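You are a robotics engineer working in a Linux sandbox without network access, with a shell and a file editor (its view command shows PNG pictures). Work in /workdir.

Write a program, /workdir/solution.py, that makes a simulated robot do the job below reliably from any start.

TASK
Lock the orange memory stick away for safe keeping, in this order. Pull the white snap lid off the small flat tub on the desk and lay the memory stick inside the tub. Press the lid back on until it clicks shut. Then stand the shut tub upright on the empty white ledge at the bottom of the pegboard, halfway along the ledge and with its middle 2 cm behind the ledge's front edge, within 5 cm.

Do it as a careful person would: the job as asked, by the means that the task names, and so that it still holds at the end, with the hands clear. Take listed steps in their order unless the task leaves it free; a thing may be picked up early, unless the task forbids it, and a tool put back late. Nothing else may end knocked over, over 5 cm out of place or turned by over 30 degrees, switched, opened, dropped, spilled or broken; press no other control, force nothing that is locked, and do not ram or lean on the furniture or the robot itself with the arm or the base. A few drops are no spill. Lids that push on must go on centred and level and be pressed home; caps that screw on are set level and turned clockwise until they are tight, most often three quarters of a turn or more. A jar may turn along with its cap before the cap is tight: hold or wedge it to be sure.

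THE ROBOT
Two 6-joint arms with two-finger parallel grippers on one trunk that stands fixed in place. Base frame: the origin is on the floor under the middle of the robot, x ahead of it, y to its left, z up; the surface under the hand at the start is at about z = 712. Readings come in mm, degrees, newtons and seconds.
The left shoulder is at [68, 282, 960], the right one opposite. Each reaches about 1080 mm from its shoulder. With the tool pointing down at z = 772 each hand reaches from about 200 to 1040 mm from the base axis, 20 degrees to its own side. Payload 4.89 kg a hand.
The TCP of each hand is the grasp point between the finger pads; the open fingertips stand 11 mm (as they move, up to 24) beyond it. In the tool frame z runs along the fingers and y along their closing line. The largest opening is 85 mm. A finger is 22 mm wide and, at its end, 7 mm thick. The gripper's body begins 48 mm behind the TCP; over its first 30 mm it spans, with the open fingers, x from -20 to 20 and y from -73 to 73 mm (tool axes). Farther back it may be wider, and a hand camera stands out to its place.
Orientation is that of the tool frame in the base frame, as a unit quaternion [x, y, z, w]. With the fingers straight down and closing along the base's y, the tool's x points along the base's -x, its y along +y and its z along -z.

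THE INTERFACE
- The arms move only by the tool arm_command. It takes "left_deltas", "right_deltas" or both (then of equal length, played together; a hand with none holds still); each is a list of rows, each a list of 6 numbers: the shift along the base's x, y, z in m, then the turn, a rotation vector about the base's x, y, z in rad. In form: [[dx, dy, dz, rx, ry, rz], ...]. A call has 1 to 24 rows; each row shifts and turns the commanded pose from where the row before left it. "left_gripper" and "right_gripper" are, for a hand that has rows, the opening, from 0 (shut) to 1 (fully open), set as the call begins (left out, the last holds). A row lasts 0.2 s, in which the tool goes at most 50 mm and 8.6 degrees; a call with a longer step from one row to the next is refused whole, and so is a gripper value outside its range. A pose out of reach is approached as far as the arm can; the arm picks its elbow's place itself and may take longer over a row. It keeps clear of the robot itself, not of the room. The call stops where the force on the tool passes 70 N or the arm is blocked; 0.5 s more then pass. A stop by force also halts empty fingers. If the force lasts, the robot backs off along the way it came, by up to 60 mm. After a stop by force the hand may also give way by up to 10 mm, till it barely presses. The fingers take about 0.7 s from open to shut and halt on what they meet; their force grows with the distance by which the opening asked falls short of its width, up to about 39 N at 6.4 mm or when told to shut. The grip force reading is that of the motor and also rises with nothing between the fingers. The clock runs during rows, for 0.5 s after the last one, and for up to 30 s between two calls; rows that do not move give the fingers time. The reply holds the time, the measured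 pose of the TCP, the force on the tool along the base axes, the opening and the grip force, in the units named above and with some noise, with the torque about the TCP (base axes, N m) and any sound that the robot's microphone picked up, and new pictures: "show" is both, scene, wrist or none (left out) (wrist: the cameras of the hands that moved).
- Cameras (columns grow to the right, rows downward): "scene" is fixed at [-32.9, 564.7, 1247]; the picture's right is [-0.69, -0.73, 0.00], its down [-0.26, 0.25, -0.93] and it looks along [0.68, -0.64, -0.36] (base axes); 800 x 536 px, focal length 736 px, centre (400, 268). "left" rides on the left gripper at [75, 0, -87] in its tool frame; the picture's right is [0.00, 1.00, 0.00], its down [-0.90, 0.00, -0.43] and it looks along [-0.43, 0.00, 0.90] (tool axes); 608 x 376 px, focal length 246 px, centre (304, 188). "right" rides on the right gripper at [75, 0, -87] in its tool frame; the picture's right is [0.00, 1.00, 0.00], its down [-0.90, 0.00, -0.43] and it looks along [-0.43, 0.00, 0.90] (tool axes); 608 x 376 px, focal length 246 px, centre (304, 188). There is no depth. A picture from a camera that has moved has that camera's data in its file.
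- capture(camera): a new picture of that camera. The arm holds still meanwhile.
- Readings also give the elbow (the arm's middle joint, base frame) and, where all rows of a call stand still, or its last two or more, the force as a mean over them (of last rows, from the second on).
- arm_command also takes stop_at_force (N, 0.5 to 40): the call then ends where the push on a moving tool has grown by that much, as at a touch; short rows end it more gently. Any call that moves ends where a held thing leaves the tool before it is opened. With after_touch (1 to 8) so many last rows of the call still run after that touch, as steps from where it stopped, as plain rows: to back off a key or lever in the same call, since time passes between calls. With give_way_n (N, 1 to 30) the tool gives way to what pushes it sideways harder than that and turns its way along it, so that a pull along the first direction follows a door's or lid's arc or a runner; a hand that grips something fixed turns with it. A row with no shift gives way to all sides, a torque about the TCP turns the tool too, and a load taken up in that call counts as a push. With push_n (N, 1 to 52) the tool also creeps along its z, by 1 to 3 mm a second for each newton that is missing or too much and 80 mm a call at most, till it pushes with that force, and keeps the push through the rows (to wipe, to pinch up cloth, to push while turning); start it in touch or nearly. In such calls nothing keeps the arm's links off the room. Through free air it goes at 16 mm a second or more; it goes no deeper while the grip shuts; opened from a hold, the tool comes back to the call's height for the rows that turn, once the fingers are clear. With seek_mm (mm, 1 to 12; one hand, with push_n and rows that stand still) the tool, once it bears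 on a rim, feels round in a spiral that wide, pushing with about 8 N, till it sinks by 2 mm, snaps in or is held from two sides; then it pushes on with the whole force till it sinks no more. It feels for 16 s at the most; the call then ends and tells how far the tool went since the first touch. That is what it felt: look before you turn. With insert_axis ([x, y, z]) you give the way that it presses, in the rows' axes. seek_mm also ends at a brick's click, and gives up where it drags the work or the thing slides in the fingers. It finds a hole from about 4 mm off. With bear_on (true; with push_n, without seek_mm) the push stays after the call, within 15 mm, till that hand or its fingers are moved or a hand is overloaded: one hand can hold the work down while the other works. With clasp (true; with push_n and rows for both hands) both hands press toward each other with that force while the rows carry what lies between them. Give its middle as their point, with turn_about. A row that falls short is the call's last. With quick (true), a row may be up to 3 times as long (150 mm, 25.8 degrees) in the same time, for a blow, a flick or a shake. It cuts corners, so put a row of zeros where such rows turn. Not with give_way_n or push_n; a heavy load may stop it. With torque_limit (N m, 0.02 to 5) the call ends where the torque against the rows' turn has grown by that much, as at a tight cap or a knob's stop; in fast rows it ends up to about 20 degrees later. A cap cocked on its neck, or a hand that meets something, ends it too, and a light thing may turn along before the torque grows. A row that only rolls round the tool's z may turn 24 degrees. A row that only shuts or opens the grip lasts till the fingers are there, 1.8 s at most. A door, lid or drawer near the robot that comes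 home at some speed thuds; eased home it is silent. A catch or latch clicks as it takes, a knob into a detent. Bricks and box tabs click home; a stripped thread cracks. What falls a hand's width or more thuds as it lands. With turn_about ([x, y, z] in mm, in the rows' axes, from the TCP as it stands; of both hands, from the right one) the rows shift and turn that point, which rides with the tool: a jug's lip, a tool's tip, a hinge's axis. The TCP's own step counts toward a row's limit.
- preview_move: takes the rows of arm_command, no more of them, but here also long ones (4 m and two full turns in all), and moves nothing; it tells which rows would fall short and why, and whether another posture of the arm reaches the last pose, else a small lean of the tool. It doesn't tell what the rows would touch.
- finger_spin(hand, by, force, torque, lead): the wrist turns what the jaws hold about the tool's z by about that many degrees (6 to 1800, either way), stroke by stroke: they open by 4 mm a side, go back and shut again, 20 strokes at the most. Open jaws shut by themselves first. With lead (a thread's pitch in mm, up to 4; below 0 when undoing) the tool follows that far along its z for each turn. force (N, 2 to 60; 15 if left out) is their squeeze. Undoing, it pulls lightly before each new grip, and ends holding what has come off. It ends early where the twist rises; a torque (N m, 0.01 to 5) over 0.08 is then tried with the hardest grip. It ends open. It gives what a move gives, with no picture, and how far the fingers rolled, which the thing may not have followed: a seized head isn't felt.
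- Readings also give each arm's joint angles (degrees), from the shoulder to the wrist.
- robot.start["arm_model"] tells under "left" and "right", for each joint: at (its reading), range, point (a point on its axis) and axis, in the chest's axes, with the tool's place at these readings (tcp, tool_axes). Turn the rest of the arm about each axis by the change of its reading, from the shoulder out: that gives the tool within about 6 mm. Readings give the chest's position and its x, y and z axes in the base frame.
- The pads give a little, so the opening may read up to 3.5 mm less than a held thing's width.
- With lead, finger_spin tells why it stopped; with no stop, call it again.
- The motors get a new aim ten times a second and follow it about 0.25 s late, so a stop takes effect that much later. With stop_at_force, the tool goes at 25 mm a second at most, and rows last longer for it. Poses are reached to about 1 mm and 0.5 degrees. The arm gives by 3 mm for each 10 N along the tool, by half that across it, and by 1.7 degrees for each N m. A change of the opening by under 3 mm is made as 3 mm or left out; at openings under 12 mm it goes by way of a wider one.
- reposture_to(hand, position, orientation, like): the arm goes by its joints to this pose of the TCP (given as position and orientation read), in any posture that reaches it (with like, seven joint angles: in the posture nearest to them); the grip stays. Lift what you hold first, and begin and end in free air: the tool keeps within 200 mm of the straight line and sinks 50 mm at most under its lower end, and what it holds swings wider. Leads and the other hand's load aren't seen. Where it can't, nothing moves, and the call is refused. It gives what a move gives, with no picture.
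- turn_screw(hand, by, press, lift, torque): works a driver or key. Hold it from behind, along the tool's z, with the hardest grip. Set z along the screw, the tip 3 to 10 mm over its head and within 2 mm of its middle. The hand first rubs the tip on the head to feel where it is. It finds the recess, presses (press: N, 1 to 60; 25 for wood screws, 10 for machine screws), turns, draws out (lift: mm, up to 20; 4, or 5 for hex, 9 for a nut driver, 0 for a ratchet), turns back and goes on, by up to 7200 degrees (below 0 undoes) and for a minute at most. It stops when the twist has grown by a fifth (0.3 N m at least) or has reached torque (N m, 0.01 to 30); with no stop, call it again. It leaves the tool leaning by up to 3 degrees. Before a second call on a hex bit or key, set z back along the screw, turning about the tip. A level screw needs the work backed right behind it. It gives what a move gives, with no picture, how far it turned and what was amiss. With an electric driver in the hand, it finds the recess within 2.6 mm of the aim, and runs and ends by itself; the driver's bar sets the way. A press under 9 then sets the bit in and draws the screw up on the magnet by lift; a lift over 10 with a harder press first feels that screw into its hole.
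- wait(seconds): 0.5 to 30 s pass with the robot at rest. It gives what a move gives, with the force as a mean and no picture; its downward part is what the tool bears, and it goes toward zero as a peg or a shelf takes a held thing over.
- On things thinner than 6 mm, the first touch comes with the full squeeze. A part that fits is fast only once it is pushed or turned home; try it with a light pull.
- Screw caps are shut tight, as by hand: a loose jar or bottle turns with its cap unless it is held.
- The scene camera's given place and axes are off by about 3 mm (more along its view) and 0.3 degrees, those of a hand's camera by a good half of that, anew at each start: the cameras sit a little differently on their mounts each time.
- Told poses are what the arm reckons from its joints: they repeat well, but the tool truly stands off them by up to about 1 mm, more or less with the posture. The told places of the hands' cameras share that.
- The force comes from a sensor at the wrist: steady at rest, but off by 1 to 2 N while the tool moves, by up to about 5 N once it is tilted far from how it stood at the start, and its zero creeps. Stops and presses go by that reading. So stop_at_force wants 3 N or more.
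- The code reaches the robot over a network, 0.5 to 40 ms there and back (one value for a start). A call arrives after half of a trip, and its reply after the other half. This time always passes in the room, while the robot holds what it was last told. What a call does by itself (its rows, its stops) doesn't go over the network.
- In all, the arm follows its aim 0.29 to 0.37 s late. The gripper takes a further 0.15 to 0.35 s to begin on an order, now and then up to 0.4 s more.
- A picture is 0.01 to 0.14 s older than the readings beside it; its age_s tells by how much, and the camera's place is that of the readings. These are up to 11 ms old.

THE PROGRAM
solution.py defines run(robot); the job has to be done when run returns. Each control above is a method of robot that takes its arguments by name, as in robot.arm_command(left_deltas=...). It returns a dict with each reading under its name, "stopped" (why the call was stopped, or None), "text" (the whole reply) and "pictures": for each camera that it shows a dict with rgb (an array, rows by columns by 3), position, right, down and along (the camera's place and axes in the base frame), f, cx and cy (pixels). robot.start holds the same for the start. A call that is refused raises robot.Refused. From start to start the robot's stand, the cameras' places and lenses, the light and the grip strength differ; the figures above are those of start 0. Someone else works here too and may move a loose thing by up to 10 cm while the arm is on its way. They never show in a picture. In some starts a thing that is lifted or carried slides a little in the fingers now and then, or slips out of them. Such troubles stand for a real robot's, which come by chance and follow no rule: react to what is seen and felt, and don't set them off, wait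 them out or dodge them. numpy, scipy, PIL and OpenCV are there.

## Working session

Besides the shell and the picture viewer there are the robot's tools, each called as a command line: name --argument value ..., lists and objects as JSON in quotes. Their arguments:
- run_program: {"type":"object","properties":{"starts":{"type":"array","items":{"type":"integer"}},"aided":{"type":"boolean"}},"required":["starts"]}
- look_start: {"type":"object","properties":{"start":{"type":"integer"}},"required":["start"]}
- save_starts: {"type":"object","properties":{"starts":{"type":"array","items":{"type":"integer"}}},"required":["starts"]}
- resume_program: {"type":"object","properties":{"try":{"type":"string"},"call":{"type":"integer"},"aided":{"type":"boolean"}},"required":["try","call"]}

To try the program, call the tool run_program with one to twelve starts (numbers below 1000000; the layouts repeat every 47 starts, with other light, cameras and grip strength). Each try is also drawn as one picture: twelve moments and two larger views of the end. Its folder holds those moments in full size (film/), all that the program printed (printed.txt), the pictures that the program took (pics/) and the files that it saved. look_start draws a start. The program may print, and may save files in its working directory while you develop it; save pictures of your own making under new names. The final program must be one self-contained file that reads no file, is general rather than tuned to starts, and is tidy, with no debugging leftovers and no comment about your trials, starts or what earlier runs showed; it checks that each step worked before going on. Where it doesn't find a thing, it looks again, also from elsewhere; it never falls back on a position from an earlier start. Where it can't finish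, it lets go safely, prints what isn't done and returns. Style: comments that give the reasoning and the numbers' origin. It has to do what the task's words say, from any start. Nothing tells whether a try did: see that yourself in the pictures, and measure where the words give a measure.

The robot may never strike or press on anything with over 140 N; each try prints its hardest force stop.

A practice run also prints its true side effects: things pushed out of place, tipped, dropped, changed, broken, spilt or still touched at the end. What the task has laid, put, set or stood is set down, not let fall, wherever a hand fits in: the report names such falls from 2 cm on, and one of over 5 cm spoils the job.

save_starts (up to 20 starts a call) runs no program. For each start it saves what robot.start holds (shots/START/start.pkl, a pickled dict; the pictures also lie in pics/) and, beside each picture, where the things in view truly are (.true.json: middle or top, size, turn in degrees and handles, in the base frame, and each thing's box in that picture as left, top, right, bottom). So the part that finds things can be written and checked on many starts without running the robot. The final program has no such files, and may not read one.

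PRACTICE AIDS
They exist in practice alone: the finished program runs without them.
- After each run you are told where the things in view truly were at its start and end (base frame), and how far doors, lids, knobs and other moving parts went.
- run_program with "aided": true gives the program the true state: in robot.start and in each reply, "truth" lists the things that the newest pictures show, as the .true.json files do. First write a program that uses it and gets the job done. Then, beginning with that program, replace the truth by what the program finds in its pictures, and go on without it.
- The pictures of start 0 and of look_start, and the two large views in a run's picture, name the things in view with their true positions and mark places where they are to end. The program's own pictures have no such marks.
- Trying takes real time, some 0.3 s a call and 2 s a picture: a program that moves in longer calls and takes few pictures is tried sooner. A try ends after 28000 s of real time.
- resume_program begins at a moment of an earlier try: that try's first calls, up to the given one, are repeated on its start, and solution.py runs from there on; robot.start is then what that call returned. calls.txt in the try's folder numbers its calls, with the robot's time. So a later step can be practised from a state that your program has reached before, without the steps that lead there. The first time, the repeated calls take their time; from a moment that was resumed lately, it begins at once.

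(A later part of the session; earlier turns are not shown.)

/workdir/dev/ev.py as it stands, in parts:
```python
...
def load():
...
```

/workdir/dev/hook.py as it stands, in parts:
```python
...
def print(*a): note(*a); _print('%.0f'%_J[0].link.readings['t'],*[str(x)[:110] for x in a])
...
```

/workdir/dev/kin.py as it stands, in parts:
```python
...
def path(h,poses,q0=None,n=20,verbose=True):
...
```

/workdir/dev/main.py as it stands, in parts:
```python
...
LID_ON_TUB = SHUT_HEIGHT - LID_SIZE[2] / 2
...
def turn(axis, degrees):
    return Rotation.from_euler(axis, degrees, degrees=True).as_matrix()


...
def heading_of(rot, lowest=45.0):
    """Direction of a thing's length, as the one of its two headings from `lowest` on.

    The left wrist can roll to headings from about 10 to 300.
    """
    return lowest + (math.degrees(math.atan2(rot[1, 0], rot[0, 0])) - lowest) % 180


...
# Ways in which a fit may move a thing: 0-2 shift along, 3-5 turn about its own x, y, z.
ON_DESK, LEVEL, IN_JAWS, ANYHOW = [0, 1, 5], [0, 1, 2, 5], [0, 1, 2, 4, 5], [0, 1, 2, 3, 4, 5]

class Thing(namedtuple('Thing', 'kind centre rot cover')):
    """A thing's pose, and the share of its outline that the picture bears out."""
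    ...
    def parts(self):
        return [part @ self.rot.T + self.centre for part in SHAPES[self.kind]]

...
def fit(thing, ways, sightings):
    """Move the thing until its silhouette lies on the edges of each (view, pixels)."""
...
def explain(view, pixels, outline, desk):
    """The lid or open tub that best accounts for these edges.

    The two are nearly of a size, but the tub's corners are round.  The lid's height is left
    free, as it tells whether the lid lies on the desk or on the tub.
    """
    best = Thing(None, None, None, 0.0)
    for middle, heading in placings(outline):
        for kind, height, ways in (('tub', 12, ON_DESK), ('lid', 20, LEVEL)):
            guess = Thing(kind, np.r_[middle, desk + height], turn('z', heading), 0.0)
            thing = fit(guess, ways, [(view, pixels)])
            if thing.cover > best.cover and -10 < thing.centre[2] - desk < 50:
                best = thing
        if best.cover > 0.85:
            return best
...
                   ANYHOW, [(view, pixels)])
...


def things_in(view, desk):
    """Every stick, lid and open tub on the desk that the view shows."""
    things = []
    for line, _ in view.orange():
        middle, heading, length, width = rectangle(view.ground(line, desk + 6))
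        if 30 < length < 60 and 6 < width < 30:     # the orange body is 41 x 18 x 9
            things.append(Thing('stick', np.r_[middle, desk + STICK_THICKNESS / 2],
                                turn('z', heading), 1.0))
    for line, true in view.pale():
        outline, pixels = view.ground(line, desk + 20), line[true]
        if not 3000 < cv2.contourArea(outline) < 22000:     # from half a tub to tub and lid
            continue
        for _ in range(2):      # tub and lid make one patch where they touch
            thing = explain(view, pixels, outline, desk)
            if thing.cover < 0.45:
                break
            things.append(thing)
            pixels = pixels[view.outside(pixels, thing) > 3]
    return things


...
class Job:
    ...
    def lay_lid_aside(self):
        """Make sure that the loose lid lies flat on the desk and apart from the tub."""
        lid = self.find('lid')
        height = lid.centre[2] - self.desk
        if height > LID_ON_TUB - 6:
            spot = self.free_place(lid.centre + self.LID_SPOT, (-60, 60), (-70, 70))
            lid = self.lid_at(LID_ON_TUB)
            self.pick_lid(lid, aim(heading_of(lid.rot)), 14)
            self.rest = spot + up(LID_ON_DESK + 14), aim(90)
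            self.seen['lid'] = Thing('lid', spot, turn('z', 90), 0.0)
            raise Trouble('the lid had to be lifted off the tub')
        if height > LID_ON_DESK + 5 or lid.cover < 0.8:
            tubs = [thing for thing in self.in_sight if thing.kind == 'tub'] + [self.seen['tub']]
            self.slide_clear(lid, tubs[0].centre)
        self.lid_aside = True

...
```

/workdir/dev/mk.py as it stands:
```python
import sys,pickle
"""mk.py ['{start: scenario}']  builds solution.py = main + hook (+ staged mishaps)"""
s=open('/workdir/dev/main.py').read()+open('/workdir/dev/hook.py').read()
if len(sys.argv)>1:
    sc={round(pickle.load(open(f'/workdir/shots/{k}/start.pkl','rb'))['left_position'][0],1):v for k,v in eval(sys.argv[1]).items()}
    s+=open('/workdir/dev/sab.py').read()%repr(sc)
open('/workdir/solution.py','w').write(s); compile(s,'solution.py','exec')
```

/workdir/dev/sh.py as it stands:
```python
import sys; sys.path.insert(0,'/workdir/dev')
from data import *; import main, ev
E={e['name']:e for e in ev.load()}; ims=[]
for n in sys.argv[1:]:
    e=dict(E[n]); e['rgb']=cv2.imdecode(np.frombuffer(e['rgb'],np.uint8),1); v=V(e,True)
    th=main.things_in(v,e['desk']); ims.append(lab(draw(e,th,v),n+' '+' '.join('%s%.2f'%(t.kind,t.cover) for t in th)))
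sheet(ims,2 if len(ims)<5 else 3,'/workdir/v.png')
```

View /workdir/v.png

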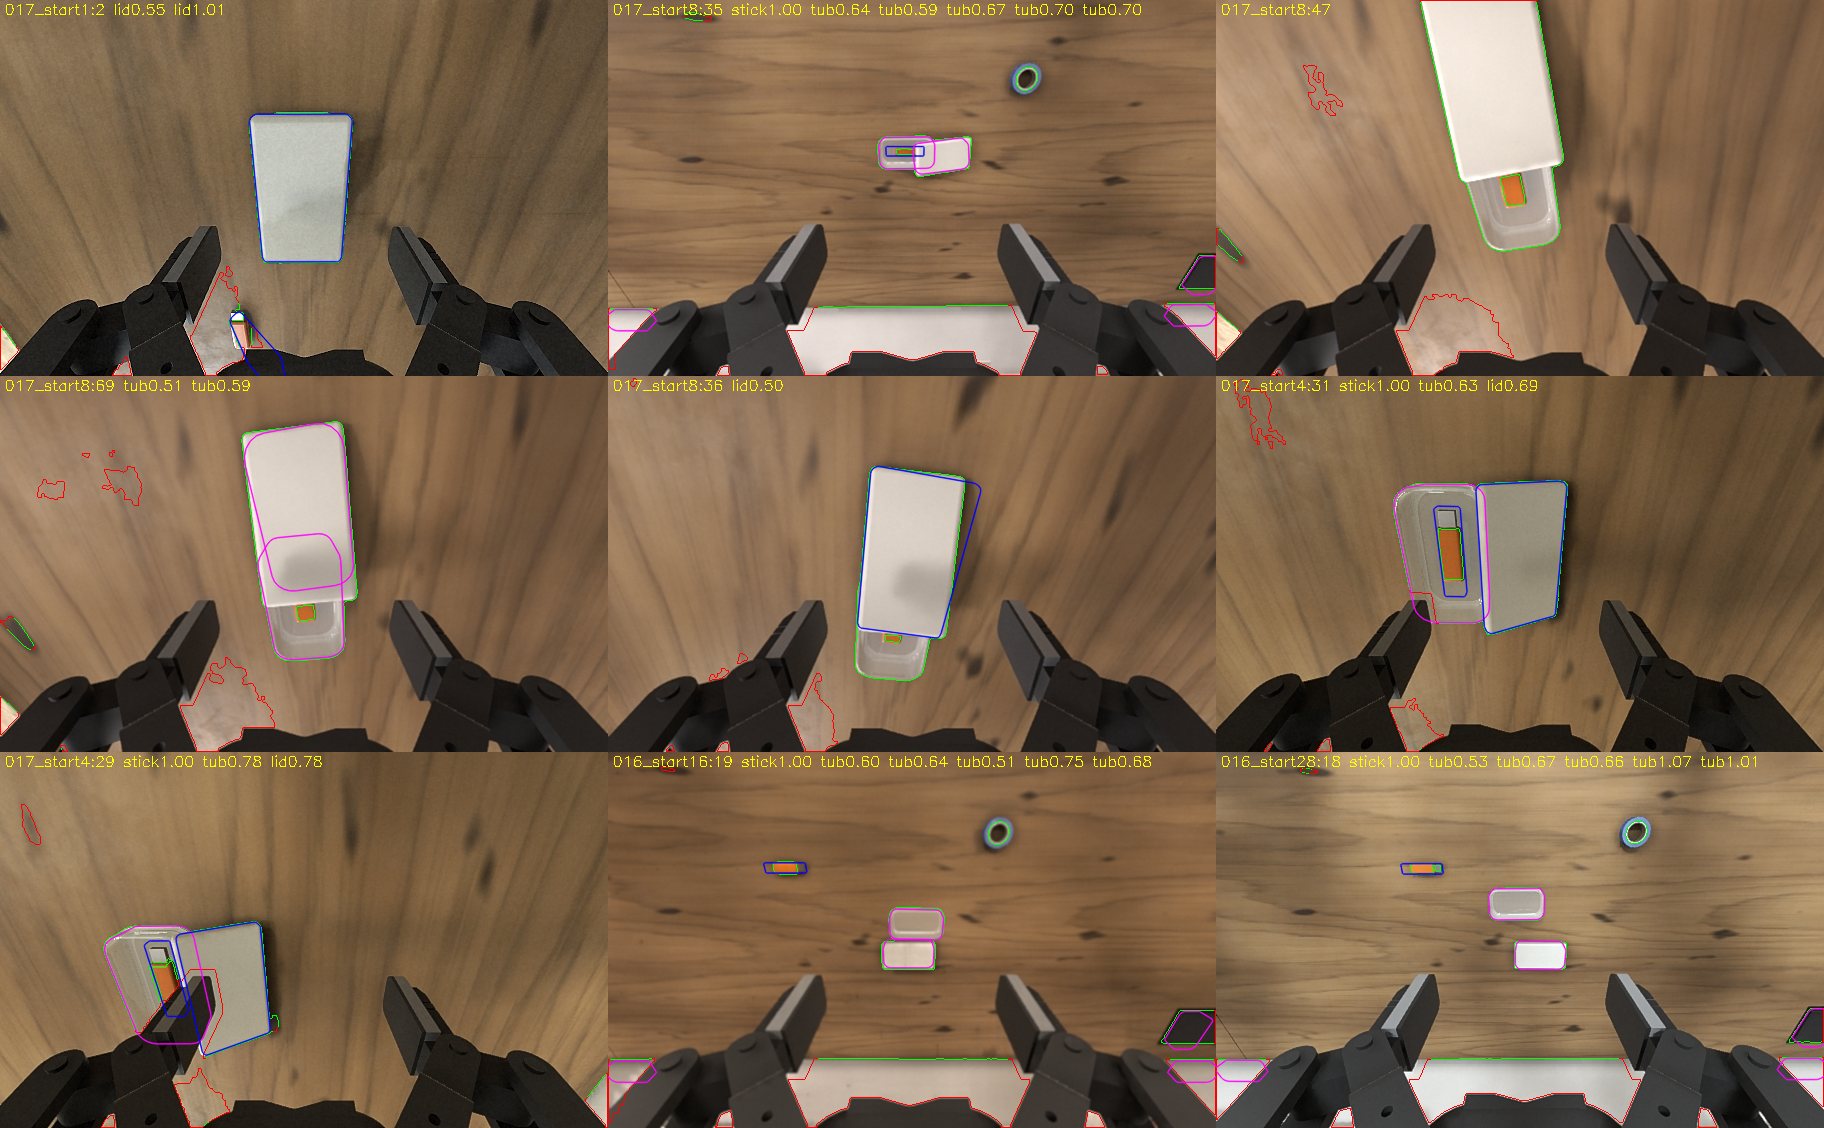

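```bash
cd /workdir; python3 - <<'EOF'
p='/workdir/dev/main.py'; s=open(p).read()
def rep(a,b):
    global s
    assert s.count(a)==1,(s.count(a),a); s=s.replace(a,b)
rep("""        # A lid that leans on the tub has one edge on the desk.
        thing = fit(thing, ANYHOW, [(view, pixels)])
        if (thing.cover > best.cover + 0.1 and 10 < thing.tilt < 50
                and abs(thing.parts()[0][:, 2].min() - desk) < 8):
            best = thing
    return best
""","""    # A lid that leans on the tub slopes by 20 to 25 degrees and has one edge on the desk.
    leaning = [fit(Thing('lid', np.r_[best.centre[:2], desk + 22], best.rot @ turn(axis, lean), 0.0),
                   ANYHOW, [(view, pixels)])
               for axis in 'xy' for lean in (22, -22) if best.cover > 0.3]
    return max([best] + [lid for lid in leaning
                         if lid.cover > max(best.cover + 0.05, 0.6) and 10 < lid.tilt < 50
                         and abs(lid.parts()[0][:, 2].min() - desk) < 8], key=lambda t: t.cover)
""")
open(p,'w').write(s)
EOF
time python3 dev/ev.py v | cut -c1-190 | tail -60
```

```text
016_start16:19 z1102 FALSE tub [658.  42. 724.] c0.75 d72 tilt0
016_start28:18 z1101 FALSE tub [662.  90. 723.] c1.07 d124 tilt0
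016_start50:18 z1101 FALSE tub [662. 140. 725.] c1.03 d119 tilt0
016_start51:24 z806 FALSE lid [552.  -7. 729.] c0.82 d122 tilt0
016_start51:25 z737 FALSE lid [550.  -6. 731.] c0.65 d124 tilt0
017_start22:22 z805 FALSE lid [551.  -6. 732.] c0.69 d123 tilt0
017_start4:29 z807 FALSE tub [589. -40. 724.] c0.51 d49 tilt0
017_start8:35 z1101 FALSE tub [557. 107. 723.] c0.70 d66 tilt0 | MISS lid [555. 112. 737.]/20
017_start8:47 z806 MISS tub [550.  41. 724.]/0
017_start8:69 z806 MISS tub [550.  41. 724.]/0
017_start8:71 z1010 FALSE tub [552. 101. 723.] c0.49 d60 tilt0
017_start8:72 z807 MISS tub [550.  41. 724.]/0
368 {'ok': 700, 'false': 9, 'miss': 4} cpu mean 0.22 max 1.78
real	0m42.622s
user	1m21.416s
sys	0m1.160s
```

```bash
cd /workdir; sed -i "s/'%s%.2f'%(t.kind,t.cover)/'%s%.2f\/%d'%(t.kind,t.cover,t.tilt)/" dev/sh.py; python3 - <<'EOF'
import sys; sys.path.insert(0,'/workdir/dev')
from data import *; import main, ev
for e in ev.load():
    x=e['truth'].get('lid'); y=e['truth'].get('tub')
    if x and y and e['pos'][2]<850 and np.linalg.norm(np.array(x['centre'][:2])-e['pos'][:2])<30 and (x['tilt']>3 or 3<np.linalg.norm(np.subtract(x['centre'],y['centre'])[:2])<90):
        n,th,dt=ev.one(e); th=[main.Thing(*t) for t in th]
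        print(n,'z%d'%e['pos'][2],np.round(x['centre']),x['yaw'],x['tilt'],'|',' | '.join('%s %s c%.2f t%d'%(t.kind,t.centre.round(),t.cover,t.tilt) for t in th if t.kind!='stick'))
EOF
```

```text
016_start16:25 z806 [665.  42. 718.] -90.0 0 | lid [665.  40. 719.] c1.02 t0 | tub [588.  58. 724.] c1.01 t0
016_start16:31 z806 [665.  42. 718.] -90.0 0 | lid [665.  41. 719.] c1.02 t0 | tub [588.  58. 724.] c1.01 t0
016_start16:35 z806 [665.  42. 718.] -90.0 0 | lid [665.  41. 719.] c1.02 t0 | tub [588.  58. 724.] c1.01 t0
016_start16:38 z806 [665.  42. 718.] -90.0 0 | lid [665.  41. 718.] c1.02 t0 | tub [589.  58. 724.] c1.01 t0
016_start16:53 z806 [665.  42. 718.] -90.0 0 | lid [665.  41. 718.] c1.02 t0 | tub [589.  58. 724.] c1.01 t0
016_start16:55 z806 [665.  42. 718.] -90.0 0 | lid [665.  40. 718.] c1.02 t0 | tub [589.  58. 724.] c1.01 t0
016_start16:56 z806 [665.  42. 718.] -90.0 0 | lid [666.  41. 718.] c1.02 t0 | tub [590.  58. 724.] c1.01 t0
016_start16:58 z806 [665.  42. 718.] -90.0 0 | lid [665.  41. 719.] c1.02 t0 | tub [589.  58. 724.] c1.02 t0
016_start28:27 z806 [626.  60. 718.] -83.0 0 | tub [546.  41. 723.] c0.80 t0 | lid [625.  58. 719.] c1.00 t0
016_start28:33 z806 [626.  60. 718.] -83.0 0 | tub [546.  41. 723.] c0.84 t0 | lid [625.  58. 718.] c1.01 t0
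016_start28:42 z805 [626.  60. 718.] -83.0 0 | tub [546.  41. 723.] c0.80 t0 | lid [625.  58. 718.] c1.01 t0
016_start28:45 z806 [626.  60. 718.] -83.0 0 | tub [546.  41. 723.] c0.86 t0 | lid [625.  58. 718.] c1.00 t0
016_start28:48 z806 [626.  60. 718.] -83.0 0 | tub [546.  41. 723.] c0.85 t0 | lid [625.  58. 719.] c1.00 t0
016_start28:54 z806 [626.  60. 718.] -83.0 0 | tub [546.  41. 723.] c0.85 t0 | lid [625.  59. 718.] c1.01 t0
016_start28:57 z806 [626.  60. 718.] -83.0 0 | tub [546.  41. 723.] c0.91 t0 | lid [625.  58. 718.] c1.00 t0
016_start28:60 z806 [626.  60. 718.] -83.0 0 | tub [546.  41. 723.] c0.96 t0 | lid [625.  58. 718.] c1.01 t0
016_start28:63 z806 [626.  60. 718.] -83.0 0 | tub [547.  41. 723.] c0.96 t0 | lid [625.  58. 718.] c1.01 t0
017_start17:35 z806 [525.  72. 743.] -49.0 0 | lid [527.  71. 744.] c0.67 t0 | tub [554.  42. 724.] c0.59 t0
017_start17:38 z757 [525.  72. 743.] -49.0 0 | lid [527.  72. 744.] c0.69 t0 | tub [554.  42. 724.] c0.46 t0
017_start3:31 z806 [568.  91. 743.] -90.0 0 | lid [566.  90. 742.] c0.72 t0
017_start3:33 z806 [568.  91. 743.] -90.0 0 | lid [566.  90. 742.] c0.72 t0
017_start3:34 z757 [568.  91. 743.] -90.0 0 | lid [566.  92. 744.] c0.57 t0
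017_start4:31 z807 [605.  -9. 731.] -90.0 26 | tub [551.  -9. 724.] c0.63 t0 | lid [606.  -9. 731.] c0.69 t24
017_start4:41 z805 [605.  -9. 731.] -90.0 26 | tub [551.  -9. 724.] c0.64 t0 | lid [606.  -9. 731.] c0.69 t25
017_start4:53 z806 [605.  -9. 731.] -90.0 26 | tub [551.  -9. 724.] c0.63 t0 | lid [606.  -9. 731.] c0.69 t24
017_start4:78 z807 [636. -10. 718.] -89.0 0 | tub [550.  -9. 724.] c0.96 t0 | lid [636. -10. 719.] c1.01 t0
017_start4:79 z807 [636. -10. 718.] -89.0 0 | tub [550.  -9. 724.] c0.97 t0 | lid [636. -10. 719.] c1.01 t0
017_start4:82 z732 [636. -10. 718.] -89.0 0 | tub [549.  -9. 724.] c0.82 t0 | lid [637.  -9. 720.] c1.00 t0
017_start8:36 z805 [555. 112. 737.] -89.0 20 | lid [555. 110. 748.] c0.50 t0
017_start8:73 z806 [555. 112. 737.] -89.0 20 | lid [551. 110. 749.] c0.51 t0
017_start8:76 z757 [555. 112. 737.] -89.0 20 | lid [554. 111. 737.] c0.83 t18
```

```bash
cd /workdir; python3 - <<'EOF'
import sys; sys.path.insert(0,'/workdir/dev')
from data import *; import main, ev
f=main.fit
def g(t,w,s):
    r=f(t,w,s)
    if len(w)==6: print('   ',r.centre.round(),'c%.2f t%d low %.1f'%(r.cover,r.tilt,r.parts()[0][:,2].min()), 'h%.0f'%main.heading_of(r.rot))
    return r
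main.fit=g
for e in ev.load():
    if e['name'] in ('017_start8:36','017_start8:73','017_start8:69','017_start4:29'):
        print(e['name'],e['truth']['lid']['centre']); ev.one(e)
EOF
```

```text
017_start4:29 [605.0, -9.0, 731.0]
    [615.  23. 783.] c0.46 t25 low 752.7 h86
    [615.  23. 783.] c0.47 t25 low 752.7 h86
    [615.  23. 783.] c0.46 t25 low 752.7 h86
    [615.  23. 783.] c0.47 t25 low 752.7 h86
    [598.  61. 826.] c0.44 t86 low 785.5 h187
    [598.  61. 826.] c0.43 t86 low 785.5 h187
    [598.  61. 826.] c0.43 t86 low 785.5 h187
    [598.  61. 826.] c0.43 t86 low 785.4 h187
017_start8:36 [555.0, 112.0, 737.0]
    [556. 112. 766.] c0.67 t41 low 729.0 h91
    [547. 115. 793.] c0.53 t61 low 758.6 h89
    [556. 112. 766.] c0.67 t41 low 729.0 h91
    [556. 112. 766.] c0.67 t41 low 729.0 h91
    [551.  29. 726.] c0.38 t7 low 713.2 h90
    [551.  29. 726.] c0.38 t7 low 713.2 h90
    [551.  29. 726.] c0.38 t7 low 713.2 h90
    [551.  29. 726.] c0.38 t7 low 713.2 h90
017_start8:69 [555.0, 112.0, 737.0]
    [560. 103. 809.] c0.43 t70 low 775.5 h88
    [550. 104. 793.] c0.54 t58 low 763.7 h87
    [554. 111. 737.] c0.86 t18 low 713.5 h91
    [550. 104. 793.] c0.54 t58 low 763.7 h87
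    [550.  31. 726.] c0.39 t6 low 713.8 h90
    [550.  31. 726.] c0.39 t6 low 713.8 h90
    [550.  31. 726.] c0.39 t6 low 713.8 h90
    [550.  31. 726.] c0.39 t6 low 713.8 h90
017_start8:73 [555.0, 112.0, 737.0]
    [557. 111. 767.] c0.66 t43 low 729.9 h92
    [548. 113. 789.] c0.52 t57 low 756.9 h89
    [557. 111. 767.] c0.66 t43 low 729.9 h92
    [557. 111. 767.] c0.66 t43 low 729.9 h92
    [550.  31. 726.] c0.36 t4 low 715.3 h90
    [550.  31. 726.] c0.36 t4 low 715.3 h90
    [550.  31. 726.] c0.36 t4 low 715.3 h90
    [550.  31. 726.] c0.36 t4 low 715.3 h90
```

```bash
cd /workdir; python3 - <<'EOF'
import sys; sys.path.insert(0,'/workdir/dev')
from data import *; import main, ev
f=main.fit
def g(t,w,s):
    if len(w)==6:
        r=f(t,main.LEVEL,s); print('   ',r.centre.round(),'c%.2f t%d low %.1f'%(r.cover,r.tilt,r.parts()[0][:,2].min()), 'h%.0f'%main.heading_of(r.rot))
        return r
    return f(t,w,s)
main.fit=g
for e in ev.load():
    if e['name'] in ('017_start8:36','017_start8:73','017_start8:69','017_start4:29','017_start4:31','017_start8:76'):
        print(e['name'],e['truth']['lid']['centre']); n,th,dt=ev.one(e); th=[main.Thing(*t) for t in th]; print('=>',' | '.join('%s %s c%.2f t%d'%(t.kind,t.centre.round(),t.cover,t.tilt) for t in th if t.kind!='stick'))
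EOF
```

```text
017_start4:29 [605.0, -9.0, 731.0]
    [632.  31. 828.] c0.33 t21 low 809.2 h98
    [618.  17. 797.] c0.53 t21 low 781.2 h90
    [615.  24. 784.] c0.41 t21 low 758.3 h86
    [621.  24. 817.] c0.40 t21 low 791.5 h94
    [599.  58. 830.] c0.30 t22 low 806.1 h180
    [592.  33. 784.] c0.31 t22 low 761.9 h188
    [595.  41. 807.] c0.45 t22 low 779.0 h180
    [613.  17. 776.] c0.27 t21 low 748.9 h225
=> tub [550. -11. 724.] c0.78 t0 | tub [589. -40. 724.] c0.51 t0
017_start4:31 [605.0, -9.0, 731.0]
    [590.   0. 815.] c0.37 t21 low 797.6 h94
    [592.  -1. 806.] c0.58 t21 low 789.5 h90
    [592.   2. 786.] c0.49 t21 low 760.6 h94
    [579.  10. 756.] c0.13 t21 low 728.9 h137
    [605.  -9. 731.] c0.68 t22 low 714.9 h91
    [600.  -7. 744.] c0.35 t21 low 727.8 h91
    [603.  -8. 724.] c0.38 t21 low 697.8 h87
    [596.  -0. 767.] c0.46 t22 low 741.1 h95
=> tub [551.  -9. 724.] c0.63 t0 | lid [605.  -9. 731.] c0.68 t22
017_start8:36 [555.0, 112.0, 737.0]
    [557. 112. 759.] c0.58 t22 low 742.9 h88
    [552. 110. 744.] c0.55 t21 low 726.1 h94
    [554. 112. 737.] c0.87 t22 low 711.0 h91
    [560. 117. 776.] c0.40 t22 low 750.2 h85
    [552.  40. 733.] c0.24 t21 low 716.7 h90
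    [549.  38. 731.] c0.23 t21 low 715.1 h90
    [550.  37. 712.] c0.29 t21 low 686.1 h91
    [551.   7. 724.] c0.40 t21 low 698.8 h89
=> lid [554. 112. 737.] c0.87 t22
017_start8:69 [555.0, 112.0, 737.0]
    [557. 106. 750.] c0.45 t21 low 731.4 h88
    [551. 105. 757.] c0.44 t21 low 741.2 h94
    [554. 112. 737.] c0.86 t21 low 711.0 h91
    [549. 106. 769.] c0.41 t21 low 742.9 h97
    [552.  39. 730.] c0.27 t21 low 713.9 h90
    [549.  43. 735.] c0.26 t21 low 718.9 h90
    [550.  39. 713.] c0.31 t21 low 687.8 h90
    [549.  10. 722.] c0.40 t21 low 696.9 h89
=> lid [554. 112. 737.] c0.86 t21
017_start8:73 [555.0, 112.0, 737.0]
    [557. 110. 755.] c0.56 t22 low 736.4 h89
    [550. 110. 757.] c0.52 t22 low 740.5 h95
    [553. 112. 737.] c0.86 t22 low 711.0 h91
    [546. 115. 780.] c0.37 t22 low 753.9 h99
    [552.  40. 732.] c0.24 t22 low 716.1 h90
    [548.  41. 733.] c0.23 t22 low 717.0 h90
    [550.  38. 713.] c0.31 t22 low 687.2 h90
    [550.   6. 723.] c0.39 t22 low 697.2 h89
=> lid [553. 112. 737.] c0.86 t22
017_start8:76 [555.0, 112.0, 737.0]
    [556. 112. 742.] c0.49 t21 low 723.2 h87
    [552. 112. 744.] c0.58 t21 low 727.4 h95
    [554. 111. 736.] c0.72 t21 low 710.5 h91
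    [549. 118. 757.] c0.34 t21 low 730.8 h100
=> lid [554. 111. 736.] c0.72 t21
```

```bash
cd /workdir; python3 - <<'EOF'
p='/workdir/dev/main.py'; s=open(p).read()
def rep(a,b):
    global s
    assert s.count(a)==1,(s.count(a),a); s=s.replace(a,b)
i=s.index("    # A lid that leans on the tub slopes"); j=s.index("def things_in")
s=s[:i]+'''    if best.cover < 0.3:
        return best
    # A lid that leans on the tub slopes by 20 to 25 degrees and has one edge on the desk.
    guesses = [Thing('lid', np.r_[best.centre[:2], desk + 22], best.rot @ turn(axis, slope), 0.0)
               for axis in 'xy' for slope in (22, -22)]
    leaning = [fit(guess, LEVEL, [(view, pixels)]) for guess in guesses]
    return max([best] + [lid for lid in leaning if abs(lid.parts()[0][:, 2].min() - desk) < 8],
               key=lambda thing: thing.cover)


'''+s[j:]
rep("ON_DESK, LEVEL, IN_JAWS, ANYHOW = [0, 1, 5], [0, 1, 2, 5], [0, 1, 2, 4, 5], [0, 1, 2, 3, 4, 5]","ON_DESK, LEVEL, IN_JAWS = [0, 1, 5], [0, 1, 2, 5], [0, 1, 2, 4, 5]")
rep("""        if height > LID_ON_TUB - 6:
            spot""","""        if height > LID_ON_TUB - 6 and lid.tilt < 5 and lid.cover > 0.6:
            spot""")
open(p,'w').write(s)
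EOF
python3 dev/ev.py v | cut -c1-190 | tail -30
python3 dev/mk.py "{4:('lid',(42,0,12),0),8:('lid',(0,65,12),0),3:('lid',(-38,20,12),20),17:('lid',(10,-62,12),-25),1:('drop',(0,0,0),(0,0,0)),2:('drop',(0,0,0),(0,35,0)),19:('drop',(30,0,0),(40,0,0)),22:('drop',(-20,0,-60),(0,-30,0))}"
```

```text
016_start16:19 z1102 FALSE tub [658.  42. 724.] c0.75 d72 tilt0
016_start28:18 z1101 FALSE tub [662.  90. 723.] c1.07 d124 tilt0
016_start50:18 z1101 FALSE tub [662. 140. 725.] c1.03 d119 tilt0
016_start51:24 z806 FALSE lid [552.  -7. 729.] c0.82 d122 tilt0
016_start51:25 z737 FALSE lid [550.  -6. 731.] c0.65 d124 tilt0
017_start22:22 z805 FALSE lid [551.  -6. 732.] c0.69 d123 tilt0
017_start4:29 z807 FALSE tub [589. -40. 724.] c0.51 d49 tilt0
017_start8:35 z1101 FALSE tub [557. 107. 723.] c0.70 d66 tilt0 | MISS lid [555. 112. 737.]/20
017_start8:47 z806 FALSE lid [554.  92. 743.] c0.53 d20 tilt22 | MISS tub [550.  41. 724.]/0
017_start8:69 z806 MISS tub [550.  41. 724.]/0
017_start8:71 z1010 FALSE tub [552. 101. 723.] c0.49 d60 tilt0
017_start8:72 z807 FALSE lid [554.  93. 744.] c0.53 d19 tilt22 | MISS tub [550.  41. 724.]/0
368 {'ok': 701, 'false': 11, 'miss': 4} cpu mean 0.21 max 1.73
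```

run_program --starts '[4,8,3,17,1,2,19,22]' --aided true

```text
start 4: the program ran to its end; ended at 297 s after 206 calls; force stops 0; side effects: none; picture: runs/018_start4/film.png
truly, at the start (base frame, mm): flat clear tub middle [550.0, 0.0, 724.0], turned -90.0 degrees; memory stick middle [480.0, -179.0, 716.0], turned 0.0 degrees; big pegboard ledge top [924.0, 53.0, 916.0], turned -90.0 degrees; coloured pencil middle [910.0, -271.0, 1020.0], turned -146.0 degrees; coloured pencil middle [910.0, -251.0, 1020.0], turned -133.0 degrees; coloured pencil middle [916.0, -278.0, 1019.0], turned -155.0 degrees; coloured pencil middle [910.0, -234.0, 1020.0], turned -141.0 degrees; coloured pencil middle [920.0, -247.0, 1020.0], turned -8.0 degrees; coloured pencil middle [923.0, -264.0, 1017.0], turned 143.0 degrees; coloured pencil middle [910.0, -213.0, 1020.0], turned -167.0 degrees; felt pen middle [912.0, -432.0, 1017.0], turned -52.0 degrees; coloured pencil middle [917.0, -221.0, 1019.0], turned 117.0 degrees; felt pen middle [912.0, -447.0, 1017.0], turned 122.0 degrees; paint brush middle [909.0, -278.0, 1267.0], turned 146.0 degrees; paint brush middle [909.0, -262.0, 1267.0], turned 174.0 degrees; felt pen middle [928.0, -425.0, 1011.0], turned -117.0 degrees
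truly, at the end (base frame, mm): flat clear tub middle [922.0, 53.0, 928.0], turned -92.0 degrees; memory stick middle [924.0, 59.0, 925.0], turned -1.0 degrees; big pegboard ledge top [924.0, 53.0, 916.0], turned -90.0 degrees; flat tub lid middle [922.0, 53.0, 948.0], turned -92.0 degrees; sticker pack middle [966.0, 113.0, 1148.0], turned -90.0 degrees; coloured pencil middle [910.0, -213.0, 1020.0], turned -167.0 degrees; coloured pencil middle [924.0, -206.0, 1016.0], turned -135.0 degrees; coloured pencil middle [917.0, -221.0, 1019.0], turned 117.0 degrees; coloured pencil middle [910.0, -234.0, 1020.0], turned -141.0 degrees; coloured pencil middle [910.0, -251.0, 1020.0], turned -133.0 degrees; coloured pencil middle [920.0, -247.0, 1020.0], turned -8.0 degrees; jute pouch middle [935.0, -242.0, 1022.0], turned -90.0 degrees; coloured pencil middle [954.0, -233.0, 1022.0], turned -10.0 degrees; coloured pencil middle [923.0, -264.0, 1017.0], turned 143.0 degrees; coloured pencil middle [910.0, -271.0, 1020.0], turned -146.0 degrees; coloured pencil middle [952.0, -253.0, 1022.0], turned 95.0 degrees
118 Setback: the stick is no longer between the fingers.
169 Setback: STAGED ('lid', (42, 0, 12), 0).
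190 Setback: the lid had to be slid clear.
209 Setback: the lid had to be slid clear.
297 Done: the stick is in the shut tub, and the tub stands on the ledge.

start 8: the program ran to its end; ended at 265 s after 186 calls; force stops 0; side effects: none; picture: runs/018_start8/film.png
truly, at the start (base frame, mm): flat clear tub middle [550.0, 50.0, 724.0], turned -90.0 degrees; memory stick middle [480.0, -129.0, 716.0], turned 0.0 degrees; big pegboard ledge top [924.0, 103.0, 916.0], turned -90.0 degrees; paint brush middle [914.0, -204.0, 1265.0], turned 18.0 degrees; paint brush middle [912.0, -159.0, 1282.0], turned -132.0 degrees; paint brush middle [926.0, -164.0, 1270.0], turned -123.0 degrees; jute pouch middle [935.0, -198.0, 1258.0], turned -90.0 degrees; coloured pencil middle [910.0, -201.0, 1020.0], turned -133.0 degrees; coloured pencil middle [910.0, -163.0, 1020.0], turned -167.0 degrees; coloured pencil middle [923.0, -214.0, 1017.0], turned 143.0 degrees; coloured pencil middle [924.0, -156.0, 1016.0], turned -135.0 degrees; spotted washi tape middle [420.0, 250.0, 719.0], turned -90.0 degrees; paint brush middle [952.0, -207.0, 1290.0], turned 25.0 degrees
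truly, at the end (base frame, mm): flat clear tub middle [921.0, 103.0, 928.0], turned -90.0 degrees; memory stick middle [922.0, 108.0, 925.0], turned 0.0 degrees; big pegboard ledge top [924.0, 103.0, 916.0], turned -90.0 degrees; flat tub lid middle [921.0, 103.0, 948.0], turned -91.0 degrees; sticker pack middle [966.0, 163.0, 1148.0], turned -90.0 degrees; coloured pencil middle [910.0, -163.0, 1020.0], turned -167.0 degrees; coloured pencil middle [924.0, -156.0, 1016.0], turned -135.0 degrees; postcard middle [965.0, 9.0, 1222.0], turned -90.0 degrees; felt pen middle [912.0, 375.0, 1010.0], turned 56.0 degrees; felt pen middle [927.0, 375.0, 1014.0], turned 152.0 degrees; felt pen middle [929.0, 386.0, 1007.0], turned -165.0 degrees; felt pen middle [912.0, 405.0, 1014.0], turned 50.0 degrees; coloured pencil middle [910.0, -201.0, 1020.0], turned -133.0 degrees; felt pen middle [925.0, 401.0, 1010.0], turned -103.0 degrees; felt pen middle [939.0, 396.0, 1010.0], turned -89.0 degrees; jute pouch middle [935.0, -192.0, 1022.0], turned -90.0 degrees
153 Setback: STAGED ('lid', (0, 65, 12), 0).
178 Setback: the lid had to be slid clear.
265 Done: the stick is in the shut tub, and the tub stands on the ledge.

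start 3: the program ran to its end; ended at 256 s after 183 calls; force stops 0; side effects: none; picture: runs/018_start3/film.png
truly, at the start (base frame, mm): flat clear tub middle [550.0, 100.0, 724.0], turned -90.0 degrees; memory stick middle [480.0, -78.0, 716.0], turned 0.0 degrees; big pegboard ledge top [923.0, 153.0, 916.0], turned -90.0 degrees; felt pen middle [914.0, 410.0, 1254.0], turned 61.0 degrees
truly, at the end (base frame, mm): flat clear tub middle [921.0, 152.0, 928.0], turned -91.0 degrees; memory stick middle [923.0, 159.0, 925.0], turned -1.0 degrees; big pegboard ledge top [923.0, 153.0, 916.0], turned -90.0 degrees; flat tub lid middle [921.0, 152.0, 948.0], turned -91.0 degrees; sticker pack middle [965.0, 213.0, 1148.0], turned -90.0 degrees; coloured pencil middle [910.0, -113.0, 1020.0], turned -167.0 degrees; coloured pencil middle [924.0, -105.0, 1016.0], turned -135.0 degrees; postcard middle [965.0, 59.0, 1222.0], turned -90.0 degrees; coloured pencil middle [917.0, -120.0, 1019.0], turned 117.0 degrees; coloured pencil middle [910.0, -134.0, 1020.0], turned -141.0 degrees; coloured pencil middle [910.0, -151.0, 1020.0], turned -133.0 degrees; jute pouch middle [935.0, -142.0, 1022.0], turned -90.0 degrees; coloured pencil middle [954.0, -133.0, 1022.0], turned -10.0 degrees; jute pouch middle [935.0, 457.0, 1022.0], turned -90.0 degrees; coloured pencil middle [923.0, -164.0, 1017.0], turned 143.0 degrees; coloured pencil middle [910.0, -170.0, 1020.0], turned -146.0 degrees
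152 Setback: STAGED ('lid', (-38, 20, 12), 20).
171 Setback: the lid had to be slid clear.
256 Done: the stick is in the shut tub, and the tub stands on the ledge.

start 17: the program ran to its end; ended at 283 s after 197 calls; force stops 0; side effects: none; picture: runs/018_start17/film.png
truly, at the start (base frame, mm): flat clear tub middle [550.0, 50.0, 724.0], turned -90.0 degrees; memory stick middle [480.0, -129.0, 716.0], turned 0.0 degrees; big pegboard ledge top [924.0, 103.0, 916.0], turned -90.0 degrees; felt pen middle [912.0, 375.0, 1010.0], turned 56.0 degrees; jute pouch middle [935.0, 396.0, 1266.0], turned -90.0 degrees; felt pen middle [912.0, 405.0, 1014.0], turned 50.0 degrees; felt pen middle [912.0, 420.0, 1014.0], turned -99.0 degrees; felt pen middle [913.0, 436.0, 1010.0], turned -100.0 degrees; felt pen middle [927.0, 375.0, 1014.0], turned 152.0 degrees; felt pen middle [929.0, 386.0, 1007.0], turned -165.0 degrees; coloured pencil middle [910.0, -163.0, 1020.0], turned -167.0 degrees; coloured pencil middle [910.0, -184.0, 1020.0], turned -141.0 degrees; coloured pencil middle [910.0, -201.0, 1020.0], turned -133.0 degrees; coloured pencil middle [910.0, -221.0, 1020.0], turned -146.0 degrees; coloured pencil middle [917.0, -171.0, 1019.0], turned 117.0 degrees; jute pouch middle [935.0, 407.0, 1022.0], turned -90.0 degrees
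truly, at the end (base frame, mm): flat clear tub middle [923.0, 102.0, 928.0], turned -91.0 degrees; big pegboard ledge top [924.0, 103.0, 916.0], turned -90.0 degrees; flat tub lid middle [923.0, 102.0, 948.0], turned -91.0 degrees; sticker pack middle [966.0, 163.0, 1148.0], turned -90.0 degrees; coloured pencil middle [910.0, -163.0, 1020.0], turned -167.0 degrees; coloured pencil middle [924.0, -156.0, 1016.0], turned -135.0 degrees; postcard middle [965.0, 9.0, 1222.0], turned -90.0 degrees; felt pen middle [912.0, 375.0, 1010.0], turned 56.0 degrees; coloured pencil middle [917.0, -171.0, 1019.0], turned 117.0 degrees; felt pen middle [927.0, 375.0, 1014.0], turned 152.0 degrees; coloured pencil middle [910.0, -184.0, 1020.0], turned -141.0 degrees; felt pen middle [929.0, 386.0, 1007.0], turned -165.0 degrees; felt pen middle [912.0, 405.0, 1014.0], turned 50.0 degrees; coloured pencil middle [910.0, -201.0, 1020.0], turned -133.0 degrees; jute pouch middle [935.0, -192.0, 1022.0], turned -90.0 degrees; coloured pencil middle [954.0, -183.0, 1022.0], turned -10.0 degrees
truly, parts that move: lower sixth clear drawer slides from 0 (shut) to 45 (open) mm: -0 at the start, -0 to -0 on the way, -0 at the end
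151 Setback: STAGED ('lid', (10, -62, 12), -25).
176 Setback: the lid had to be slid clear.
222 Setback: the shut tub slid 14 mm and turned 25 degrees.
283 Done: the stick is in the shut tub, and the tub stands on the ledge.

start 1: the program ran to its end; ended at 1249 s after 777 calls; force stops 0; side effects: tub flat tipped; tub flat was dropped, not set down; picture: runs/018_start1/film.png
truly, at the start (base frame, mm): flat clear tub middle [550.0, 0.0, 724.0], turned -90.0 degrees; memory stick middle [480.0, -179.0, 716.0], turned 0.0 degrees; big pegboard ledge top [924.0, 53.0, 916.0], turned -90.0 degrees; coloured pencil middle [910.0, -271.0, 1020.0], turned -146.0 degrees; coloured pencil middle [916.0, -278.0, 1019.0], turned -155.0 degrees; coloured pencil middle [910.0, -251.0, 1020.0], turned -133.0 degrees; coloured pencil middle [923.0, -264.0, 1017.0], turned 143.0 degrees; coloured pencil middle [910.0, -234.0, 1020.0], turned -141.0 degrees; coloured pencil middle [920.0, -247.0, 1020.0], turned -8.0 degrees; jute pouch middle [935.0, -461.0, 1024.0], turned -90.0 degrees; jute pouch middle [935.0, -248.0, 1258.0], turned -90.0 degrees; coloured pencil middle [910.0, -213.0, 1020.0], turned -167.0 degrees; coloured pencil middle [917.0, -221.0, 1019.0], turned 117.0 degrees; coloured pencil middle [924.0, -206.0, 1016.0], turned -135.0 degrees; coloured pencil middle [952.0, -253.0, 1022.0], turned 95.0 degrees; jute pouch middle [935.0, -242.0, 1022.0], turned -90.0 degrees
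truly, at the end (base frame, mm): flat clear tub middle [784.0, 47.0, 743.0], turned -99.0 degrees; memory stick middle [793.0, 59.0, 725.0], turned -25.0 degrees; big pegboard ledge top [924.0, 53.0, 916.0], turned -90.0 degrees; flat tub lid middle [803.0, 44.0, 743.0], turned -99.0 degrees; coloured pencil middle [924.0, -206.0, 1016.0], turned -135.0 degrees; coloured pencil middle [910.0, -213.0, 1020.0], turned -167.0 degrees; coloured pencil middle [917.0, -221.0, 1019.0], turned 117.0 degrees; coloured pencil middle [910.0, -234.0, 1020.0], turned -141.0 degrees; jute pouch middle [935.0, -242.0, 1022.0], turned -90.0 degrees; coloured pencil middle [920.0, -247.0, 1020.0], turned -8.0 degrees; coloured pencil middle [910.0, -251.0, 1020.0], turned -133.0 degrees; sticker pack middle [966.0, 113.0, 1148.0], turned -90.0 degrees; spotted washi tape middle [420.0, 200.0, 719.0], turned -90.0 degrees; coloured pencil middle [923.0, -264.0, 1017.0], turned 143.0 degrees; coloured pencil middle [910.0, -271.0, 1020.0], turned -146.0 degrees; coloured pencil middle [952.0, -253.0, 1022.0], turned 95.0 degrees
120 Setback: left hand stopped in row 4 (left hand): the held thing left the tool.
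200 Setback: STAGED ('drop', (0, 0, 0), (0, 0, 0)).
285 Setback: the lid was not found.
367 Setback: the lid was not found.
456 Setback: the lid was not found.
544 Setback: the lid was not found.
632 Setback: the lid was not found.
723 Setback: the lid was not found.
808 Setback: the lid was not found.
895 Setback: the lid was not found.
990 Setback: the lid was not found.
1074 Setback: the lid was not found.
1163 Setback: the lid was not found.
1249 Setback: the lid was not found.
1249 Not done: standing the tub on the ledge.

start 2: the program ran to its end; ended at 471 s after 322 calls; force stops 0; side effects: tub flat tipped; tub flat was dropped, not set down; picture: runs/018_start2/film.png
truly, at the start (base frame, mm): flat clear tub middle [550.0, 50.0, 724.0], turned -90.0 degrees; memory stick middle [480.0, -128.0, 716.0], turned 0.0 degrees; big pegboard ledge top [923.0, 103.0, 916.0], turned -90.0 degrees; coloured pencil middle [910.0, -184.0, 1020.0], turned -141.0 degrees; coloured pencil middle [910.0, -163.0, 1020.0], turned -167.0 degrees; coloured pencil middle [910.0, -201.0, 1020.0], turned -133.0 degrees; coloured pencil middle [910.0, -220.0, 1020.0], turned -146.0 degrees; coloured pencil middle [917.0, -170.0, 1019.0], turned 117.0 degrees; coloured pencil middle [916.0, -228.0, 1019.0], turned -155.0 degrees; coloured pencil middle [923.0, -214.0, 1017.0], turned 143.0 degrees; coloured pencil middle [924.0, -155.0, 1016.0], turned -135.0 degrees; jute pouch middle [935.0, -198.0, 1258.0], turned -90.0 degrees; jute pouch middle [935.0, 407.0, 1022.0], turned -90.0 degrees; jute pouch middle [935.0, -192.0, 1022.0], turned -90.0 degrees; coloured pencil middle [952.0, -203.0, 1022.0], turned 95.0 degrees; coloured pencil middle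 [954.0, -183.0, 1022.0], turned -10.0 degrees
truly, at the end (base frame, mm): flat clear tub middle [935.0, 106.0, 738.0], turned -105.0 degrees; memory stick middle [950.0, 116.0, 729.0], turned 167.0 degrees; sticker pack middle [965.0, 163.0, 1148.0], turned -90.0 degrees; flat tub lid middle [935.0, 106.0, 718.0], turned -105.0 degrees
92 Setback: left hand stopped in row 7 (left hand): the held thing left the tool.
171 Setback: STAGED ('drop', (0, 0, 0), (0, 35, 0)).
199 Setback: the lid was not found.
223 Setback: the lid was not found.
248 Setback: the lid was not found.
274 Setback: the lid was not found.
299 Setback: the lid was not found.
324 Setback: the lid was not found.
348 Setback: the lid was not found.
373 Setback: the lid was not found.
398 Setback: the lid was not found.
422 Setback: the lid was not found.
446 Setback: the lid was not found.
471 Setback: the lid was not found.
471 Not done: standing the tub on the ledge.

start 19: the program ran to its end; ended at 530 s after 342 calls; force stops 0; side effects: tub flat tipped; tub flat was dropped, not set down; picture: runs/018_start19/film.png
truly, at the start (base frame, mm): flat clear tub middle [550.0, 0.0, 724.0], turned -90.0 degrees; memory stick middle [480.0, -179.0, 716.0], turned 0.0 degrees; big pegboard ledge top [924.0, 53.0, 916.0], turned -90.0 degrees; coloured pencil middle [910.0, -234.0, 1020.0], turned -141.0 degrees; coloured pencil middle [910.0, -251.0, 1020.0], turned -133.0 degrees; coloured pencil middle [910.0, -271.0, 1020.0], turned -146.0 degrees; coloured pencil middle [910.0, -213.0, 1020.0], turned -167.0 degrees; jute pouch middle [935.0, -248.0, 1258.0], turned -90.0 degrees; coloured pencil middle [916.0, -278.0, 1019.0], turned -155.0 degrees;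 coloured pencil middle [917.0, -221.0, 1019.0], turned 117.0 degrees; coloured pencil middle [923.0, -264.0, 1017.0], turned 143.0 degrees; coloured pencil middle [924.0, -206.0, 1016.0], turned -135.0 degrees; jute pouch middle [935.0, -242.0, 1022.0], turned -90.0 degrees; coloured pencil middle [952.0, -253.0, 1022.0], turned 95.0 degrees; coloured pencil middle [954.0, -233.0, 1022.0], turned -10.0 degrees; postcard middle [965.0, -41.0, 1222.0], turned -90.0 degrees
truly, at the end (base frame, mm): flat clear tub middle [871.0, 128.0, 743.0], turned -38.0 degrees; memory stick middle [863.0, 131.0, 724.0], turned 52.0 degrees; big pegboard ledge top [924.0, 53.0, 916.0], turned -90.0 degrees; felt pen middle [912.0, 325.0, 1010.0], turned 56.0 degrees; felt pen middle [912.0, 355.0, 1014.0], turned 50.0 degrees; felt pen middle [912.0, 370.0, 1014.0], turned -99.0 degrees; felt pen middle [913.0, 386.0, 1010.0], turned -100.0 degrees; felt pen middle [927.0, 325.0, 1014.0], turned 152.0 degrees; felt pen middle [929.0, 336.0, 1007.0], turned -165.0 degrees; jute pouch middle [935.0, 357.0, 1022.0], turned -90.0 degrees; spotted washi tape middle [420.0, 200.0, 719.0], turned -90.0 degrees; flat tub lid middle [883.0, 143.0, 743.0], turned -38.0 degrees; jute pouch middle [935.0, 346.0, 1266.0], turned -90.0 degrees; sticker pack middle [966.0, 113.0, 1148.0], turned -90.0 degrees; sealed crayon case middle [925.0, 586.0, 1134.0], turned -90.0 degrees
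truly, parts that move: lower sixth clear drawer slides from 0 (shut) to 45 (open) mm: -0 at the start, -0 to -0 on the way, -0 at the end
190 Setback: STAGED ('drop', (30, 0, 0), (40, 0, 0)).
217 Setback: the lid was not found.
243 Setback: the lid was not found.
270 Setback: the lid was not found.
295 Setback: the lid was not found.
322 Setback: the lid was not found.
348 Setback: the lid was not found.
374 Setback: the lid was not found.
401 Setback: the lid was not found.
426 Setback: the lid was not found.
452 Setback: the lid was not found.
478 Setback: the lid was not found.
504 Setback: the lid was not found.
530 Setback: the lid was not found.
530 Not done: standing the tub on the ledge.

start 22: the program ran to its end; ended at 245 s after 162 calls; force stops 0; side effects: none; picture: runs/018_start22/film.png
truly, at the start (base frame, mm): flat clear tub middle [550.0, 0.0, 724.0], turned -90.0 degrees; memory stick middle [480.0, -179.0, 716.0], turned 0.0 degrees; big pegboard ledge top [924.0, 53.0, 916.0], turned -90.0 degrees; coloured pencil middle [910.0, -234.0, 1020.0], turned -141.0 degrees; coloured pencil middle [910.0, -213.0, 1020.0], turned -167.0 degrees; jute pouch middle [935.0, -248.0, 1258.0], turned -90.0 degrees; coloured pencil middle [920.0, -247.0, 1020.0], turned -8.0 degrees; coloured pencil middle [917.0, -221.0, 1019.0], turned 117.0 degrees; coloured pencil middle [923.0, -264.0, 1017.0], turned 143.0 degrees; coloured pencil middle [924.0, -206.0, 1016.0], turned -135.0 degrees; felt pen middle [912.0, -432.0, 1017.0], turned -52.0 degrees; jute pouch middle [935.0, -242.0, 1022.0], turned -90.0 degrees; coloured pencil middle [952.0, -253.0, 1022.0], turned 95.0 degrees; spotted washi tape middle [420.0, 200.0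, 719.0], turned -90.0 degrees; coloured pencil middle [954.0, -233.0, 1022.0], turned -10.0 degrees; felt pen middle [928.0, -425.0, 1011.0], turned -117.0 degrees
truly, at the end (base frame, mm): flat clear tub middle [921.0, 53.0, 928.0], turned 89.0 degrees; big pegboard ledge top [924.0, 53.0, 916.0], turned -90.0 degrees; flat tub lid middle [921.0, 53.0, 948.0], turned 89.0 degrees; sticker pack middle [966.0, 113.0, 1148.0], turned -90.0 degrees; coloured pencil middle [910.0, -213.0, 1020.0], turned -167.0 degrees; coloured pencil middle [924.0, -206.0, 1016.0], turned -135.0 degrees; postcard middle [965.0, -41.0, 1222.0], turned -90.0 degrees; felt pen middle [912.0, 325.0, 1010.0], turned 56.0 degrees; coloured pencil middle [917.0, -221.0, 1019.0], turned 117.0 degrees; felt pen middle [927.0, 325.0, 1014.0], turned 152.0 degrees; coloured pencil middle [910.0, -234.0, 1020.0], turned -141.0 degrees; felt pen middle [929.0, 336.0, 1007.0], turned -165.0 degrees; felt pen middle [912.0, 355.0, 1014.0], turned 50.0 degrees; felt pen middle [925.0, 351.0, 1010.0], turned -103.0 degrees; coloured pencil middle [920.0, -247.0, 1020.0], turned -8.0 degrees; felt pen middle [939.0, 346.0, 1010.0], turned -89.0 degrees
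188 Setback: STAGED ('drop', (-20, 0, -60), (0, -30, 0)).
245 Done: the stick is in the shut tub, and the tub stands on the ledge.
```

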